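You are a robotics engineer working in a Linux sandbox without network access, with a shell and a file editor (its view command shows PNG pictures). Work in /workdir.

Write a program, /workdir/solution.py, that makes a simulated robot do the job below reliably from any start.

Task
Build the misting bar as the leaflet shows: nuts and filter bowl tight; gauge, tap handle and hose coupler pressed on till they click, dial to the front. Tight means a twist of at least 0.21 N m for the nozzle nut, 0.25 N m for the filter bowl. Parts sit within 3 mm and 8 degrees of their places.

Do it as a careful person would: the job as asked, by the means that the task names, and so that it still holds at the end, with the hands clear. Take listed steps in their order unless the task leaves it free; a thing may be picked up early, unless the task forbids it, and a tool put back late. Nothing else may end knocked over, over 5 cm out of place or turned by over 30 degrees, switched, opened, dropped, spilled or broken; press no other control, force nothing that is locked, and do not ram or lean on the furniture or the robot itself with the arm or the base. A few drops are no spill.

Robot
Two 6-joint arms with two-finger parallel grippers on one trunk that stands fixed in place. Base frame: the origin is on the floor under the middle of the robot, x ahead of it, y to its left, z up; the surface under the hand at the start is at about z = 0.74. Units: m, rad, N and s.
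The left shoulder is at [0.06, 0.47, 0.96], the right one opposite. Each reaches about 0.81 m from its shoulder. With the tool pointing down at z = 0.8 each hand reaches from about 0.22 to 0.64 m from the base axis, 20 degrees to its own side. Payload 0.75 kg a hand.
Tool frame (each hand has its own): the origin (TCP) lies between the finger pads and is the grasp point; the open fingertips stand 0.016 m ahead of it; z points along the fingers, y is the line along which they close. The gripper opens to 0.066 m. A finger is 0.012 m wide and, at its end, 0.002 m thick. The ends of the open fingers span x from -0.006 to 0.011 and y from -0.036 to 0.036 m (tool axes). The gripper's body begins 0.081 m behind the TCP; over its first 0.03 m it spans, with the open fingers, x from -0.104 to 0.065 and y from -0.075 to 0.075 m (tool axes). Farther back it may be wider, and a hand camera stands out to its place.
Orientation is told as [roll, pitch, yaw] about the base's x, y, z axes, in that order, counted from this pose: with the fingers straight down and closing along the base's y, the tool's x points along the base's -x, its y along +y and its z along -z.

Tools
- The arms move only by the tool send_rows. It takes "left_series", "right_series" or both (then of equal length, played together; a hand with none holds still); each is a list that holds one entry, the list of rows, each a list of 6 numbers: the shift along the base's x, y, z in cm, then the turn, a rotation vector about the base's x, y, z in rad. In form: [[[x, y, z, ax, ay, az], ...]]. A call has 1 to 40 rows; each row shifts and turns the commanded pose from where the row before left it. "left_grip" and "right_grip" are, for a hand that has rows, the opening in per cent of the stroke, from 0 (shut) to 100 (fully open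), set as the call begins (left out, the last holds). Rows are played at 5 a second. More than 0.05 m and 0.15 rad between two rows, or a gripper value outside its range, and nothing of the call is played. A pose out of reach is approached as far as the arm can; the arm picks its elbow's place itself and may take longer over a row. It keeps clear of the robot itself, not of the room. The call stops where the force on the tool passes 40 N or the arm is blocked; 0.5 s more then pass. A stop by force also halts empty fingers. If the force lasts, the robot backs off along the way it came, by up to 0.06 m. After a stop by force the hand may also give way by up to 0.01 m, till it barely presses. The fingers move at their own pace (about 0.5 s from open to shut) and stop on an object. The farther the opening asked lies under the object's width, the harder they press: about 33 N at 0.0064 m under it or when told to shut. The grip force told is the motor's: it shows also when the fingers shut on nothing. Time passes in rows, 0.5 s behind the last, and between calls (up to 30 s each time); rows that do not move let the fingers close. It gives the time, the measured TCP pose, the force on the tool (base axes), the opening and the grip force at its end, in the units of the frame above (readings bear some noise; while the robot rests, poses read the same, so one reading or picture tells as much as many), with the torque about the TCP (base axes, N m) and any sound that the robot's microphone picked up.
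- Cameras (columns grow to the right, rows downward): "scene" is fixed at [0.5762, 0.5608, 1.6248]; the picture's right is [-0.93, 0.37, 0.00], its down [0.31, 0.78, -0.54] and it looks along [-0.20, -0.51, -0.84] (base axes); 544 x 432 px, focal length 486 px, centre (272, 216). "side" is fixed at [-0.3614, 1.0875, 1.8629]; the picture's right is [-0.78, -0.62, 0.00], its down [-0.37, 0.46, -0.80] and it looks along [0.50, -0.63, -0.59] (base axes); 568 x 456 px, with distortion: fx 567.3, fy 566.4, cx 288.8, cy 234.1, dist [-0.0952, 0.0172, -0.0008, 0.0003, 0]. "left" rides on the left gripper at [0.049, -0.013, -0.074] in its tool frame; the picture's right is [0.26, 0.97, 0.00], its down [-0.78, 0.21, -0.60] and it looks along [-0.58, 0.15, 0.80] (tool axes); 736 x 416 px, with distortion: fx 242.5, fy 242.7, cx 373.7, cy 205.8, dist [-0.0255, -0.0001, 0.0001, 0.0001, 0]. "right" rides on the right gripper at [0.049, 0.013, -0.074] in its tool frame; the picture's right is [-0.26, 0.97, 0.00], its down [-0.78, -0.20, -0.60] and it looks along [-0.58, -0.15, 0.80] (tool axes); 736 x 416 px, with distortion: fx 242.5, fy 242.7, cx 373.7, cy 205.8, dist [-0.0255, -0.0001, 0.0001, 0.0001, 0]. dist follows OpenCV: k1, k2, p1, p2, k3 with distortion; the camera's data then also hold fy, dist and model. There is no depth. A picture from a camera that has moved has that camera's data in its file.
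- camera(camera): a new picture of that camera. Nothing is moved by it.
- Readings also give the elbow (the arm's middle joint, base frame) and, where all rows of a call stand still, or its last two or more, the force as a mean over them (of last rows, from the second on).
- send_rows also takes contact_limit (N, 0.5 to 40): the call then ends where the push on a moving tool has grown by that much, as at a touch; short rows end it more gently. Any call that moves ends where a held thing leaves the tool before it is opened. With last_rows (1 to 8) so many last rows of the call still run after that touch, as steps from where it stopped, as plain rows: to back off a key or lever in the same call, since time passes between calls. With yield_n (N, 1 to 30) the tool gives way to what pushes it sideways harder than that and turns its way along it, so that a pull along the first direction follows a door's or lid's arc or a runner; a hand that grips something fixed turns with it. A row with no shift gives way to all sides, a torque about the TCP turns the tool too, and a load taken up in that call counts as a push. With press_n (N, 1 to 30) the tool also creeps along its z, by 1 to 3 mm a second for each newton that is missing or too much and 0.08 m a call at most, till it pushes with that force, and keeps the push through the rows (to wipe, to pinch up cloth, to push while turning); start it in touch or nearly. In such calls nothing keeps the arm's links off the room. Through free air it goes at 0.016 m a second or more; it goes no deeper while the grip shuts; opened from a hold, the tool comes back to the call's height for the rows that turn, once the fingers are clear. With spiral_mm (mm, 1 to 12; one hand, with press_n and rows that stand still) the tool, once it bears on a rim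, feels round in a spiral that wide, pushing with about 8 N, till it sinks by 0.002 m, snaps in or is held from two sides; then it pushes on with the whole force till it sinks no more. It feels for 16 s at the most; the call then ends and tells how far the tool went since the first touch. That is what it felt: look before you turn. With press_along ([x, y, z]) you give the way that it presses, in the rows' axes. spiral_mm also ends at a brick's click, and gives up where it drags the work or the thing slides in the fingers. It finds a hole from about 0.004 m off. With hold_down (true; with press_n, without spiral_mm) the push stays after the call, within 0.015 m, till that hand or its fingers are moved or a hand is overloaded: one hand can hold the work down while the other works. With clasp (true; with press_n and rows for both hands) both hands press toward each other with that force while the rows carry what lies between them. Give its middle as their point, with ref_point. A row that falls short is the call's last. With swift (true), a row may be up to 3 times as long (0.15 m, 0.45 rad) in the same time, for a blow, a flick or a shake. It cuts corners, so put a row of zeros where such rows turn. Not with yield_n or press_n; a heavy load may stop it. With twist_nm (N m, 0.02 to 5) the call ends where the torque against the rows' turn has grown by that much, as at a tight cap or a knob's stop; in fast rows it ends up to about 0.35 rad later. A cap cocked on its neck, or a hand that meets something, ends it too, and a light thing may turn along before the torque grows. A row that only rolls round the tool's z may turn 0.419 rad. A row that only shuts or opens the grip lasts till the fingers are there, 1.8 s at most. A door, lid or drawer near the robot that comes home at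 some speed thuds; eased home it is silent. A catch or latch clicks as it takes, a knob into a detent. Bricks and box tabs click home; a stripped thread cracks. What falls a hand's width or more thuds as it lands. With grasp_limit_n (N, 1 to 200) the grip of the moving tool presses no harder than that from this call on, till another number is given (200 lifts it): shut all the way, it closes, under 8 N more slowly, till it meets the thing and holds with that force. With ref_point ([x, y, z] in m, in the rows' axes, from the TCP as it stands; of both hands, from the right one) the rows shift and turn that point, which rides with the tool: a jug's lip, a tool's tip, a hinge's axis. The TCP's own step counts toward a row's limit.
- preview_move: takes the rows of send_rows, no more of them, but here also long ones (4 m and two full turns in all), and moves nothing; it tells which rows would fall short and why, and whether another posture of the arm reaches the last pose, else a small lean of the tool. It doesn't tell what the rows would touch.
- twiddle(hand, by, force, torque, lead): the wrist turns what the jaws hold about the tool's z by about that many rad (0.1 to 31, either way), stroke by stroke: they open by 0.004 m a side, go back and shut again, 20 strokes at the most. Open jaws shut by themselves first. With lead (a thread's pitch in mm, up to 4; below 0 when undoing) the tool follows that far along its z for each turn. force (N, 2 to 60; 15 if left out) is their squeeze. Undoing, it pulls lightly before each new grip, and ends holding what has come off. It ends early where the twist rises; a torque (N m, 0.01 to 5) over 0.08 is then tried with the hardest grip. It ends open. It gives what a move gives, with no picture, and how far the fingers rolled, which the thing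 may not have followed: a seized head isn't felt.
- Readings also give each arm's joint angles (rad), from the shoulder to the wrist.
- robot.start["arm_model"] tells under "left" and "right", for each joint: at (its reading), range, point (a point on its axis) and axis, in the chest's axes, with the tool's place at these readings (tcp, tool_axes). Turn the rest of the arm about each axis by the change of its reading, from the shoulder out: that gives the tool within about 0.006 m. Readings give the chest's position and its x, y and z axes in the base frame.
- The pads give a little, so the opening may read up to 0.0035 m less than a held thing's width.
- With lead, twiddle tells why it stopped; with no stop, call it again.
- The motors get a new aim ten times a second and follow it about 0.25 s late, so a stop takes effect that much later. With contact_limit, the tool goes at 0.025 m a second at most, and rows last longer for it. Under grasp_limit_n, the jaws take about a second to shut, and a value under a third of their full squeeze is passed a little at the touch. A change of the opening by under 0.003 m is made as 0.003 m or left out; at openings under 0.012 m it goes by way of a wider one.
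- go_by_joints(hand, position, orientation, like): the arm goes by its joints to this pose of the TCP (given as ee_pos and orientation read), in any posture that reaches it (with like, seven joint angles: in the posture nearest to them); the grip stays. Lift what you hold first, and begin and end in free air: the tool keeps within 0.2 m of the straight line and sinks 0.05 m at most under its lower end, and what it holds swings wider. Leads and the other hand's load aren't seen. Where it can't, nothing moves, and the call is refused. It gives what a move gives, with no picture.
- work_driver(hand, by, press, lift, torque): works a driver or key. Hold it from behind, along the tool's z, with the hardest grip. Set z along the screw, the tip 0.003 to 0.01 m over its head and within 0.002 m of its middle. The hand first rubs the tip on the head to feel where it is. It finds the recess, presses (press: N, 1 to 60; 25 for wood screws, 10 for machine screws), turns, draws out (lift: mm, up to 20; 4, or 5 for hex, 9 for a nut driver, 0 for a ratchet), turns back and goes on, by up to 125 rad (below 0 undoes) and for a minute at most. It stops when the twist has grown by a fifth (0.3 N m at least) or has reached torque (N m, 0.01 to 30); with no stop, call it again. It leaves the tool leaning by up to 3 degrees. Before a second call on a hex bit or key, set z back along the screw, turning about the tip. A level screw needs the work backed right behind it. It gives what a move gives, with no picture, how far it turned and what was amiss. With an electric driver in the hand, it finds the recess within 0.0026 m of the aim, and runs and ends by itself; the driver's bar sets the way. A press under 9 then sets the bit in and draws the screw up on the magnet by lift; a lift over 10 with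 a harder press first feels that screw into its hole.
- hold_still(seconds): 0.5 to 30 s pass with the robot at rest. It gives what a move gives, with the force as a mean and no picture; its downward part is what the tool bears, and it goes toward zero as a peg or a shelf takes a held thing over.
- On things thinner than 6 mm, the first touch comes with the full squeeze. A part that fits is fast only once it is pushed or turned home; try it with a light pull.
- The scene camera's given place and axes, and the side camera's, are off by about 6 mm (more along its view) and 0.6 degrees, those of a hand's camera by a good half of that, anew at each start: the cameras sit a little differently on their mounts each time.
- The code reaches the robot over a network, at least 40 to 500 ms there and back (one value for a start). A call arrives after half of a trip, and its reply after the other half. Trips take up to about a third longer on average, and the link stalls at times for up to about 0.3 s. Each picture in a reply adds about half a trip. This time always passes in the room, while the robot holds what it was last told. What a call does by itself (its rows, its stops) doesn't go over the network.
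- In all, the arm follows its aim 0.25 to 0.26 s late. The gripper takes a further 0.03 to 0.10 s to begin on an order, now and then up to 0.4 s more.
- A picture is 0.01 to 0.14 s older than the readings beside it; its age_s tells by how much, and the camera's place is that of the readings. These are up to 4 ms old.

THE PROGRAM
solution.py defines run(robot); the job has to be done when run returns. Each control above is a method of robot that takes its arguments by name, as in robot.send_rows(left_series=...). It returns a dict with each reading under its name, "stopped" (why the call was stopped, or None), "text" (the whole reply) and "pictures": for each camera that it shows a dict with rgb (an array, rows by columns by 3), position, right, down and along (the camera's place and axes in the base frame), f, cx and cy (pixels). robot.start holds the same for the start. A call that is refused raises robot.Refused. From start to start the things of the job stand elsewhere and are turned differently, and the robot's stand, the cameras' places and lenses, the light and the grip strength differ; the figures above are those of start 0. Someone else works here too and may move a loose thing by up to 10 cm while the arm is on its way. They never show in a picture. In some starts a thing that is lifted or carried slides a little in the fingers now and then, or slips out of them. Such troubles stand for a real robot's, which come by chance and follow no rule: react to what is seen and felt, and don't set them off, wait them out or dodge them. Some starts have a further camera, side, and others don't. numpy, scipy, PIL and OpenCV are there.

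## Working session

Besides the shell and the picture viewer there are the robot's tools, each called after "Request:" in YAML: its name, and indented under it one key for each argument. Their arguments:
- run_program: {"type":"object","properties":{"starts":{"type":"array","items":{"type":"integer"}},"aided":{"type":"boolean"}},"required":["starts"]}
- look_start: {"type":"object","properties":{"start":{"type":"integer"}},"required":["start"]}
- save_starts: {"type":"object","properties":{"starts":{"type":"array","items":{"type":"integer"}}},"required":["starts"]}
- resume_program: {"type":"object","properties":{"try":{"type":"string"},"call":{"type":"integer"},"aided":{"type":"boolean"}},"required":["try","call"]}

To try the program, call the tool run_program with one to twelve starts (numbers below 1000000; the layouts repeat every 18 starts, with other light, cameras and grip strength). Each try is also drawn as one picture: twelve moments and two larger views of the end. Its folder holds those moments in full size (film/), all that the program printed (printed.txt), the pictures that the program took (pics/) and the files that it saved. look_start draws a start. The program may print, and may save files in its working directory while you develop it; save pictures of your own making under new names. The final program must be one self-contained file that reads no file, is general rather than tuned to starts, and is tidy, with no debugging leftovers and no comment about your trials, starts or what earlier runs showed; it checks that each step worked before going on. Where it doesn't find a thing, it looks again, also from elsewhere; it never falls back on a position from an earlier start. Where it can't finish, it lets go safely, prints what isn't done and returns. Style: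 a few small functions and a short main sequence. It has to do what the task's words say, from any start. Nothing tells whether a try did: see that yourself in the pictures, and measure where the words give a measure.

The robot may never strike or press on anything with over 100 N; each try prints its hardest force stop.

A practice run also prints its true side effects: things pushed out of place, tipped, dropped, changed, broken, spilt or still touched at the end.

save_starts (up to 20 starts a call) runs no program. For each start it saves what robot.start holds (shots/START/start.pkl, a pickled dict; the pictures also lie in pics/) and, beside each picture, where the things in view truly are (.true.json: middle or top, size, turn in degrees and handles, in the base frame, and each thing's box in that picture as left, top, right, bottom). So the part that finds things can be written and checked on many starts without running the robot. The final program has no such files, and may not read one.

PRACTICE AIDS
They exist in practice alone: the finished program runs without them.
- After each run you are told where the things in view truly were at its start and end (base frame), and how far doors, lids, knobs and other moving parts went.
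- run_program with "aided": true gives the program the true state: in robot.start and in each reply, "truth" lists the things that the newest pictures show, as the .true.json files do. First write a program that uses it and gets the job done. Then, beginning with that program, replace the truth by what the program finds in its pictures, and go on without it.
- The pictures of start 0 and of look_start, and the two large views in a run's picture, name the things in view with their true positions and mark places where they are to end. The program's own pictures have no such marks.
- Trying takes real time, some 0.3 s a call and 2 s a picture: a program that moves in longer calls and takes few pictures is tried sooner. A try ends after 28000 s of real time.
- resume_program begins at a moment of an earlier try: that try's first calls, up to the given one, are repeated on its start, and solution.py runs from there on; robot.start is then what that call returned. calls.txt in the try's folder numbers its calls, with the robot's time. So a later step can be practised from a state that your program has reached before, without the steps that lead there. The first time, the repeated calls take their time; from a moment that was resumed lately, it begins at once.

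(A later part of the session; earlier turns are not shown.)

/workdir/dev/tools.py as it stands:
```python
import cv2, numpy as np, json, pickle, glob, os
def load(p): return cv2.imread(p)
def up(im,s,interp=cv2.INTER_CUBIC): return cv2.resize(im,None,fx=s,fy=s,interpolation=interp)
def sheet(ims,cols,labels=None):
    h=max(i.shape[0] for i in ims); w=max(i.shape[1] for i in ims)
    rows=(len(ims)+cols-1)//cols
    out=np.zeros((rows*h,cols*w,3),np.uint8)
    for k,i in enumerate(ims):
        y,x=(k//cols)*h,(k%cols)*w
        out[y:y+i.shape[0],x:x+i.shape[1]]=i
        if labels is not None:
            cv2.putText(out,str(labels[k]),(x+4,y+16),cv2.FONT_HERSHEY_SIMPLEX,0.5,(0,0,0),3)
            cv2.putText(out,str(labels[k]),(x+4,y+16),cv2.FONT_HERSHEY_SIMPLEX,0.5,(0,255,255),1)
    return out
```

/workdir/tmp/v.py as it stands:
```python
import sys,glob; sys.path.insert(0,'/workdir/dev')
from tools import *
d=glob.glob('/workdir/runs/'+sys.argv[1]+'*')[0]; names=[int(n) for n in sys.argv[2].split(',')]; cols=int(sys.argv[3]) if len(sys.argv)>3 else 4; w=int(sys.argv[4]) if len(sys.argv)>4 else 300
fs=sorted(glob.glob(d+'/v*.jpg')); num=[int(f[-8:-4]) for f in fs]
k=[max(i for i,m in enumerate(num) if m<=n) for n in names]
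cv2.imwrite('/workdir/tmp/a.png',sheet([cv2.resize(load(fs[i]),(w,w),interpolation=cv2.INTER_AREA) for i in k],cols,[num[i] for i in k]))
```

```bash
cd /workdir; grep -n "STEP" runs/021_start4/notes.txt | cut -c1-70 | tr '\n' ';'; echo; awk '/== STEP 9 /,/== STEP 10 /' runs/021_start4/trace.txt | awk '/screw/,0' | cut -c1-200 | head -90
```

```text
20:22 == STEP 0 tip strainer real 62 cpu 35;48:221 == STEP 1 tip strainer real 417 cpu 155;73:420 == STEP 2 tip strainer real 787 cpu 271;99:676 == STEP 3 tip strainer real 1165 cpu 339;125:932 == STEP 4 orange nozzle real 1548 cpu 407;152:1163 == STEP 5 blue nozzle real 1800 cpu 452;184:1337 == STEP 6 orange nozzle real 1960 cpu 490;210:1592 == STEP 7 blue nozzle real 2205 cpu 531;236:1738 == STEP 8 nozzle nut real 2370 cpu 565;248:1820 == STEP 9 nozzle nut real 2509 cpu 592;262:1925 == STEP 10 nozzle nut real 2659 cpu 613;274:2011 == STEP 11 nozzle nut real 2793 cpu 627;290:2126 == STEP 12 sealing ring real 2924 cpu 638;297:2154 == STEP 13 filter screen real 2958 cpu 646;302:2180 == STEP 14 filter bowl real 2980 cpu 651;328:2260 == STEP 15 gauge real 3110 cpu 709;333:2293 == STEP 16 tap handle real 3135 cpu 711;360:2455 == STEP 17 hose coupler real 3336 cpu 743;
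1871 ## screw left lean 0 yaws 1.26 -3.56
1872 l 28  e [-1.2 0.5 1.7] [-5 -1 -1] z 95.8 w 46.2 F [-0.3 -0.4 1.3] T [0.11 0.04 0.04] 
1873 l 3  e [-1.0 0.4 1.6] [-3 -2 -2] z 77.9 w 46.2 F [0.8 -0.1 0.4] T [0.09 0.03 0.00] 
1874 l 1  e [0.3 -0.6 1.0] [-0 1 -1] z 78.5 w 46.2 F [4.0 -4.0 -1.3] T [0.06 0.06 -0.03] 
1875    look bar 0.85 193 [-1.3 0.2] [-1.4] cam 0.90
1876 l 1  e [0.3 0.3 0.8] [-4 -3 -1] z 66.7 w 46.2 F [-0.8 0.6 1.5] T [0.06 0.02 0.03] 
1877 l 2  e [-0.0 0.7 1.3] [-2 -1 -2] z 66.2 w 28.2 F [-0.9 0.8 5.1] T [-0.01 -0.05 -0.03] 
1878 l 1 p8 e [-0.0 0.6 1.3] [0 0 -4] z 66.2 w 28.2 F [2.4 -1.3 12.3] T [0.19 0.24 0.02] 
1879 l 43 p8 e [-0.7 -0.1 2.9] [-2 1 -125] z 64.6 w 28.2 F [6.4 -5.8 -4.7] T [-0.06 -0.09 0.06] 
1880 l 43 p8 e [-0.5 -0.1 2.9] [-1 -1 -3] z 64.6 w 28.2 F [8.8 -8.2 -4.5] T [0.10 -0.14 -0.01] 
1880 ##    turned 4.81 False False
1881 l 2  e [-0.7 0.4 4.0] [2 2 -3] z 63.5 w 46.2 F [1.8 -1.7 -0.6] T [0.06 0.04 -0.01] 
1882 l 43  e [1.1 0.3 0.2] [2 2 241] z 65.8 w 46.2 F [2.4 -1.8 -0.6] T [-0.05 -0.06 0.06] 
1883 l 43  e [0.4 0.4 -0.4] [3 2 7] z 66.4 w 46.2 F [3.9 -3.9 -1.3] T [0.08 0.04 -0.04] 
1884    look bar 0.78 185 [-1.0 -0.0] [0.9] cam 0.85
1885 l 1  e [-1.1 0.9 -2.8] [4 5 2] z 68.8 w 46.2 F [-0.2 -0.8 -1.4] T [-0.05 -0.10 0.02] 
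1886 l 1  e [-0.2 -0.3 -0.1] [3 7 -2] z 66.1 w 46.2 F [3.1 -2.0 -2.0] T [-0.05 -0.04 0.03] 
1887 l 2  e [-0.6 -1.9 -0.4] [1 4 -3] z 66.4 w 28.2 F [2.6 -2.4 -0.4] T [0.08 0.15 0.01] 
1888 l 1 p8 e [-0.6 -2.0 -0.4] [-1 5 -4] z 66.4 w 28.2 F [6.6 -5.4 7.8] T [-0.14 0.22 0.04] 
1889 l 43 p8 e [1.5 -0.9 1.2] [-6 -7 -131] z 64.8 w 28.2 F [3.4 -2.6 2.7] T [0.26 0.14 0.07] 
1890 l 43 p8 e [1.4 -1.1 1.2] [-8 -6 -7] z 64.8 w 28.2 F [2.3 -1.9 4.1] T [0.33 0.06 0.02] 
1890 ##    turned 9.62 False False
1891 l 2  e [1.6 -0.8 1.2] [-4 -9 3] z 64.8 w 46.2 F [1.3 -1.5 0.1] T [0.02 -0.02 0.03] 
1892 l 43  e [1.3 -0.8 2.5] [-2 -2 235] z 62.0 w 46.2 F [4.4 -2.2 -0.6] T [0.05 0.09 0.00] 
1893 l 43  e [1.2 -0.4 2.2] [-2 -6 3] z 62.3 w 46.2 F [1.5 -1.5 -1.5] T [0.04 -0.01 0.00] 
1894    look bar 0.76 173 [-1.2 -0.2] [1.2] cam 0.84
1895 l 1  e [-1.7 1.1 -2.4] [0 0 -5] z 66.9 w 46.2 F [-0.6 1.2 -1.0] T [-0.05 -0.07 0.00] 
1896 l 1  e [0.0 -0.3 1.3] [-4 4 -2] z 63.2 w 46.2 F [3.5 -3.4 -1.3] T [0.03 0.09 0.02] 
1897 l 2  e [0.1 -0.2 1.2] [-2 3 -1] z 63.3 w 28.6 F [3.6 -3.1 -0.2] T [-0.01 -0.13 0.04] 
1898 l 1 p8 e [-0.1 -0.3 1.4] [-1 5 -1] z 63.1 w 28.6 F [3.7 -2.7 11.9] T [-0.05 -0.08 -0.02] 
1899 l 43 p8 e [-0.8 -0.5 2.7] [2 -0 -120] z 61.8 w 28.6 F [7.4 -7.0 -0.2] T [0.31 -0.04 -0.01] 
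1900 l 43 p8 e [-0.7 -0.4 2.7] [3 -0 -5] z 61.8 w 28.6 F [8.3 -7.6 -0.3] T [0.22 -0.08 -0.01] 
1900 ##    turned 14.44 False False
1901 l 2  e [-0.9 -0.3 3.8] [4 3 -3] z 60.7 w 46.4 F [1.6 -1.2 -0.6] T [0.04 0.06 0.02] 
1902 l 43  e [1.1 -1.0 1.6] [4 0 235] z 61.3 w 46.4 F [2.2 -3.2 -0.8] T [0.01 -0.01 -0.02] 
1903 l 43  e [1.0 -1.1 1.6] [2 -2 -1] z 61.3 w 46.4 F [4.0 -4.3 -1.1] T [0.07 0.07 -0.01] 
1904    look bar 0.80 182 [-1.4 0.1] [-0.5] cam 0.85
1905 l 1  e [0.2 -0.3 -0.8] [-0 -1 -0] z 63.7 w 46.4 F [0.5 -1.1 -1.2] T [-0.10 -0.05 0.06] 
1906 l 2  e [-0.1 -0.2 -1.2] [0 0 -0] z 64.1 w 28.8 F [0.7 -1.0 -3.2] T [-0.06 0.08 -0.03] 
1907 l 1 p8 e [-0.3 -0.3 -1.1] [0 0 -0] z 64.0 w 28.8 F [3.8 -1.8 10.2] T [0.01 0.25 0.00] 
1908 l 43 p8 e [-0.1 -0.2 0.1] [-3 -5 -547] z 62.8 w 28.8 F [1.0 0.2 3.5] T [0.05 0.20 -0.21] stopped in row 38 (left hand): the torque grew by the amount asked; the commanded pose is now the measured
1908 ##    turned 18.71 True False
1909 l 2  e [-0.4 0.4 0.2] [1 4 -17] z 62.6 w 45.8 F [1.1 -1.2 0.7] T [0.06 0.08 0.03] 
1910 l 38  e [0.6 -0.9 3.8] [1 2 -20] z 59.1 w 45.8 F [2.6 -2.6 -1.6] T [0.06 0.05 -0.01] 
1911    look bar 0.78 178 [-1.5 -0.0] [-0.7] cam 0.85
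1912 l 1  e [1.2 1.1 1.0] [0 4 -18] z 61.8 w 45.8 F [-0.1 -1.0 -1.3] T [-0.08 -0.05 0.01] 
1913 l 1  e [0.3 -0.1 0.2] [1 2 -10] z 62.6 w 45.8 F [0.4 0.2 -2.1] T [-0.08 -0.08 0.02] 
1914 l 2  e [-0.1 -1.0 -0.1] [0 0 -11] z 62.9 w 28.8 F [1.7 -1.7 -2.7] T [-0.01 0.13 0.03] 
1915 l 1 p8 e [-0.3 -1.1 -0.1] [0 0 -13] z 62.9 w 28.8 F [2.3 -1.9 7.9] T [-0.08 0.10 0.01] 
1916 l 3 p8 e [-0.3 -1.0 0.0] [-1 -4 -42] z 62.8 w 28.8 F [-0.1 -0.7 8.5] T [-0.17 -0.27 0.28] 
1917 l 3 p8 e [-0.7 -0.8 0.1] [-0 -3 -49] z 62.7 w 28.8 F [0.3 -0.3 8.7] T [-0.19 -0.30 0.30] 
1918 l 3 p8 e [-0.7 -0.7 0.1] [-2 -5 -46] z 62.7 w 28.8 F [-3.0 2.5 6.6] T [-0.14 -0.22 0.25] 
1919 l 3 p8 e [-0.7 -0.6 0.3] [-3 -6 -48] z 62.5 w 28.8 F [-3.9 2.4 6.3] T [-0.09 -0.11 0.30] 
1920 l 3 p8 e [-0.3 -0.1 0.6] [1 -7 -35] z 62.2 w 28.6 F [-1.6 0.8 6.7] T [0.05 0.04 0.21] 
1921 l 3 p8 e [-0.3 -0.1 0.8] [-1 -11 -42] z 62.0 w 28.4 F [-3.6 2.2 5.4] T [-0.01 0.04 0.30] 
1922 l 3 p8 e [-0.5 -0.4 1.0] [1 -12 -59] z 61.9 w 28.2 F [-1.8 0.3 4.8] T [0.09 0.01 0.45] 
1922 ##    turned 19.27 True True
1923 l 2  e [-1.3 -0.8 2.4] [-0 -8 -12] z 60.4 w 46.2 F [0.0 0.1 2.0] T [0.05 0.05 0.04] 
1924 l 4  e [-1.9 -0.9 0.0] [1 -3 -6] z 90.4 w 46.2 F [1.6 -1.3 -2.1] T [-0.02 -0.09 0.01] 
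1925    look bar 0.79 235 [-1.5 0.0] [0.3] cam 0.87
1925    fit nozzle nut share 0.55 gain 0.36 good 0.65 [0.0 -0.0 0.5] [-0 -2 0]
1925 ##    screwed True [51.3]
1925 ## == STEP 10 nozzle nut real 2659 cpu 613
```

```bash
cd /workdir; awk '/== STEP 12 /,/== STEP 13 /' runs/021_start4/trace.txt | cut -c1-170 | tail -32; awk '/== STEP 15 /,/== STEP 16 /' runs/021_start4/trace.txt | cut -c1-170 | tail -22; python tmp/v.py 021 2140,2145,2154,2293 4 300
```

```text
2134 r 3  e [-0.2 0.2 -0.7] [-2 4 3] z 22.3 w 18.9 F [0.9 0.2 0.9] T [-0.04 0.06 0.06] 
2135 r 2  e [-0.2 0.6 1.3] [-5 6 3] z 12.4 w 18.9 F [0.5 0.2 0.5] T [-0.07 0.05 0.03] 
2136 r 2  e [0.5 0.0 1.7] [-3 4 3] z 12.0 w 5.3 F [-0.2 0.0 2.4] T [0.03 -0.03 0.00] 
2137 r 4  e [0.9 0.3 1.9] [1 1 6] z 45.0 w 5.3 F [0.5 -1.0 -2.0] T [0.05 -0.08 -0.01] 
2138 r 30  e [1.1 -2.2 -1.1] [-15 -8 2] z 76.4 w 5.1 F [0.1 0.7 0.8] T [-0.07 0.08 0.02] 
2139 r 1  e [1.0 -2.4 -0.7] [-15 -8 2] z 73.0 w 5.1 F [0.0 0.1 1.2] T [-0.05 0.11 -0.04] 
2140 r 1  e [0.1 -0.4 1.5] [-7 -2 2] z 70.9 w 5.1 F [-0.5 -0.2 0.1] T [0.01 -0.02 -0.01] 
2141    look bar 0.69 126 [-9.8 7.7] [32.1] cam 0.81
2141    fit sealing ring share 0.85 gain 0.73 good 0.73 [-0.4 -1.2 1.5] [17 -32 -0]
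2141    fit sealing ring share 0.64 gain 0.72 good 0.73 [-0.5 -1.3 1.2] [-1 -9 2]
2141 ##    in hand [1.3 0.2 -1.2 8.6 -0.7 -1.7]
2142 r 1  e [-0.2 -0.4 -0.1] [-5 2 1] z 65.5 w 5.1 F [-3.7 -3.8 1.0] T [0.00 -0.06 0.04] 
2143 r 3  e [-0.9 0.1 -1.9] [-9 -0 -1] z 65.5 w 5.1 F [-3.4 -3.2 1.8] T [0.04 0.00 -0.02] 
2144 r 3  e [-1.2 -0.1 -3.7] [-11 1 3] z 65.4 w 5.1 F [0.7 0.5 11.5] T [-0.17 0.11 -0.01] 
2144 ##    sunk, left [3.5]
2145 r 1  e [-1.8 -0.8 -4.7] [-9 1 4] z 70.1 w 5.1 F [-1.3 -2.9 -0.7] T [0.07 -0.05 0.01] 
2146 r 1  e [-1.7 -0.5 -2.5] [-6 0 3] z 71.0 w 5.1 F [-0.7 -0.9 -1.2] T [0.06 -0.05 -0.01] 
2147 r 1  e [-0.1 1.1 1.6] [-3 -3 -0] z 66.8 w 5.1 F [3.7 4.8 -1.0] T [-0.06 0.02 0.01] 
2148    look bar 0.67 117 [-10.1 7.8] [32.5] cam 0.80
2148    fit sealing ring share 0.88 gain 0.73 good 0.74 [-0.1 0.1 0.3] [-2 -29 -9]
2148    fit sealing ring share 0.79 gain 0.73 good 0.74 [-0.1 0.0 0.4] [-2 -13 -0]
2148 ##    in hand [0.0 0.1 -0.4 13.2 -1.6 0.4]
2149 r 1  e [1.2 2.2 -0.1] [-2 -2 1] z 65.4 w 5.1 F [-2.8 -3.2 0.0] T [0.01 -0.03 0.00] 
2150 r 1  e [0.6 -0.2 0.3] [2 -2 -1] z 65.0 w 5.1 F [-3.5 -4.1 0.4] T [0.07 0.00 0.01] 
2151 r 3  e [1.2 -0.5 2.0] [3 -3 -2] z 61.5 w 5.1 F [-2.2 -1.2 2.0] T [0.10 -0.05 -0.04] 
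2151 ##    sunk, left [-0.3]
2152 r 2  e [7.4 -3.9 1.9] [8 -8 -6] z 61.6 w 18.5 F [-3.9 -1.4 5.4] T [-0.07 0.08 -0.09] 
2153 r 4  e [0.0 -0.2 1.8] [2 -4 2] z 89.8 w 19.1 F [0.9 1.1 -2.0] T [0.08 -0.09 0.01] 
2154    look bar 0.54 150 [-10.2 7.9] [31.9] cam 0.75
2154    fit sealing ring share 0.37 gain 0.73 good 0.79 [-0.7 0.4 2.2] [-14 -0 0]
2154 ##    seated True [-0.7 0.4 2.2 -14.1 -0.3 0.0]
2154 ## == STEP 13 filter screen real 2958 cpu 646
2276 r 3  e [0.2 0.3 1.1] [-2 -1 4] z 96.3 w 40.3 F [0.2 0.2 1.2] T [-0.11 0.03 0.03] 
2277 r 3  e [-0.4 1.0 -1.0] [-1 -1 4] z 95.8 w 40.3 F [-2.3 -2.2 3.9] T [-0.11 0.07 0.01] 
2278 r 3  e [0.2 1.6 2.5] [6 -9 2] z 89.7 w 40.3 F [-1.4 -2.3 1.1] T [-0.03 0.05 -0.04] 
2279 r 3  e [-0.5 1.1 1.8] [5 -2 1] z 87.8 w 40.3 F [-0.7 -1.3 1.5] T [-0.12 0.17 -0.01] 
2280 r 3  e [-0.4 1.2 0.2] [5 -2 1] z 86.8 w 40.3 F [-1.3 -2.4 2.4] T [-0.20 0.15 0.00] 
2280 ##    sunk, left [0.4]
2281 r 2  e [-0.4 -0.9 0.5] [-2 0 1] z 86.5 w 56.1 F [0.1 -0.4 1.5] T [-0.10 0.05 -0.01] 
2282 r 4  e [1.7 -1.3 -0.7] [-6 1 2] z 117.2 w 56.1 F [0.3 0.9 -1.9] T [-0.01 -0.08 0.00] 
2283    look bar 0.58 267 [-10.1 8.1] [29.8] cam 0.71
2283    fit gauge share 0.82 gain 0.51 good 0.77 [-0.3 0.0 -0.6] [6 1 28]
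2283 ##    seated True [-0.3 0.0 -0.6 5.8 0.7 28.3]
2284 r 17  e [-1.6 -3.5 -2.9] [-16 -2 -1] z 134.2 w 0.0 F [0.6 0.4 1.3] T [-0.07 0.06 -0.02] 
2285 r 3  e [-1.2 -2.9 -1.5] [-15 -1 -5] z 117.7 w 0.0 F [0.2 0.3 0.8] T [-0.07 0.04 0.02] 
2286 r 1  e [0.9 -1.1 3.1] [-11 -7 0] z 113.1 w 0.0 F [1.6 0.2 0.6] T [-0.02 0.01 0.01] 
2287 r 1  e [0.3 0.2 0.3] [-3 -8 -1] z 116.0 w 0.0 F [1.8 1.1 -1.8] T [0.03 0.02 -0.01] 
2288 r 3  e [-2.5 -0.8 -2.8] [-7 7 1] z 116.7 w 0.0 F [3.1 3.2 -0.9] T [0.04 0.03 -0.04] 
2289 r 3  e [-2.0 -0.2 -2.2] [-7 7 0] z 113.8 w 0.0 F [1.1 0.7 1.2] T [0.01 0.11 0.01] 
2290 r 3  e [-1.3 0.1 -2.4] [-3 2 0] z 111.6 w 0.0 F [-0.1 -0.6 2.8] T [0.01 0.00 0.03] 
2291 r 4 p10 e [-0.4 1.1 0.2] [-3 2 0] z 111.0 w 0.0 F [3.6 3.2 13.5] T [-0.08 -0.05 0.03] 
2292 r 4 p15 e [0.0 2.2 0.9] [-2 2 2] z 110.3 w 0.0 F [3.8 2.8 14.2] T [-0.07 -0.01 0.01] heard: snap
2293 r 4  e [1.6 1.4 1.3] [2 -3 3] z 139.9 w 0.0 F [0.7 0.2 -1.8] T [0.09 -0.07 -0.02] 
2293 ## == STEP 16 tap handle real 3135 cpu 711
```

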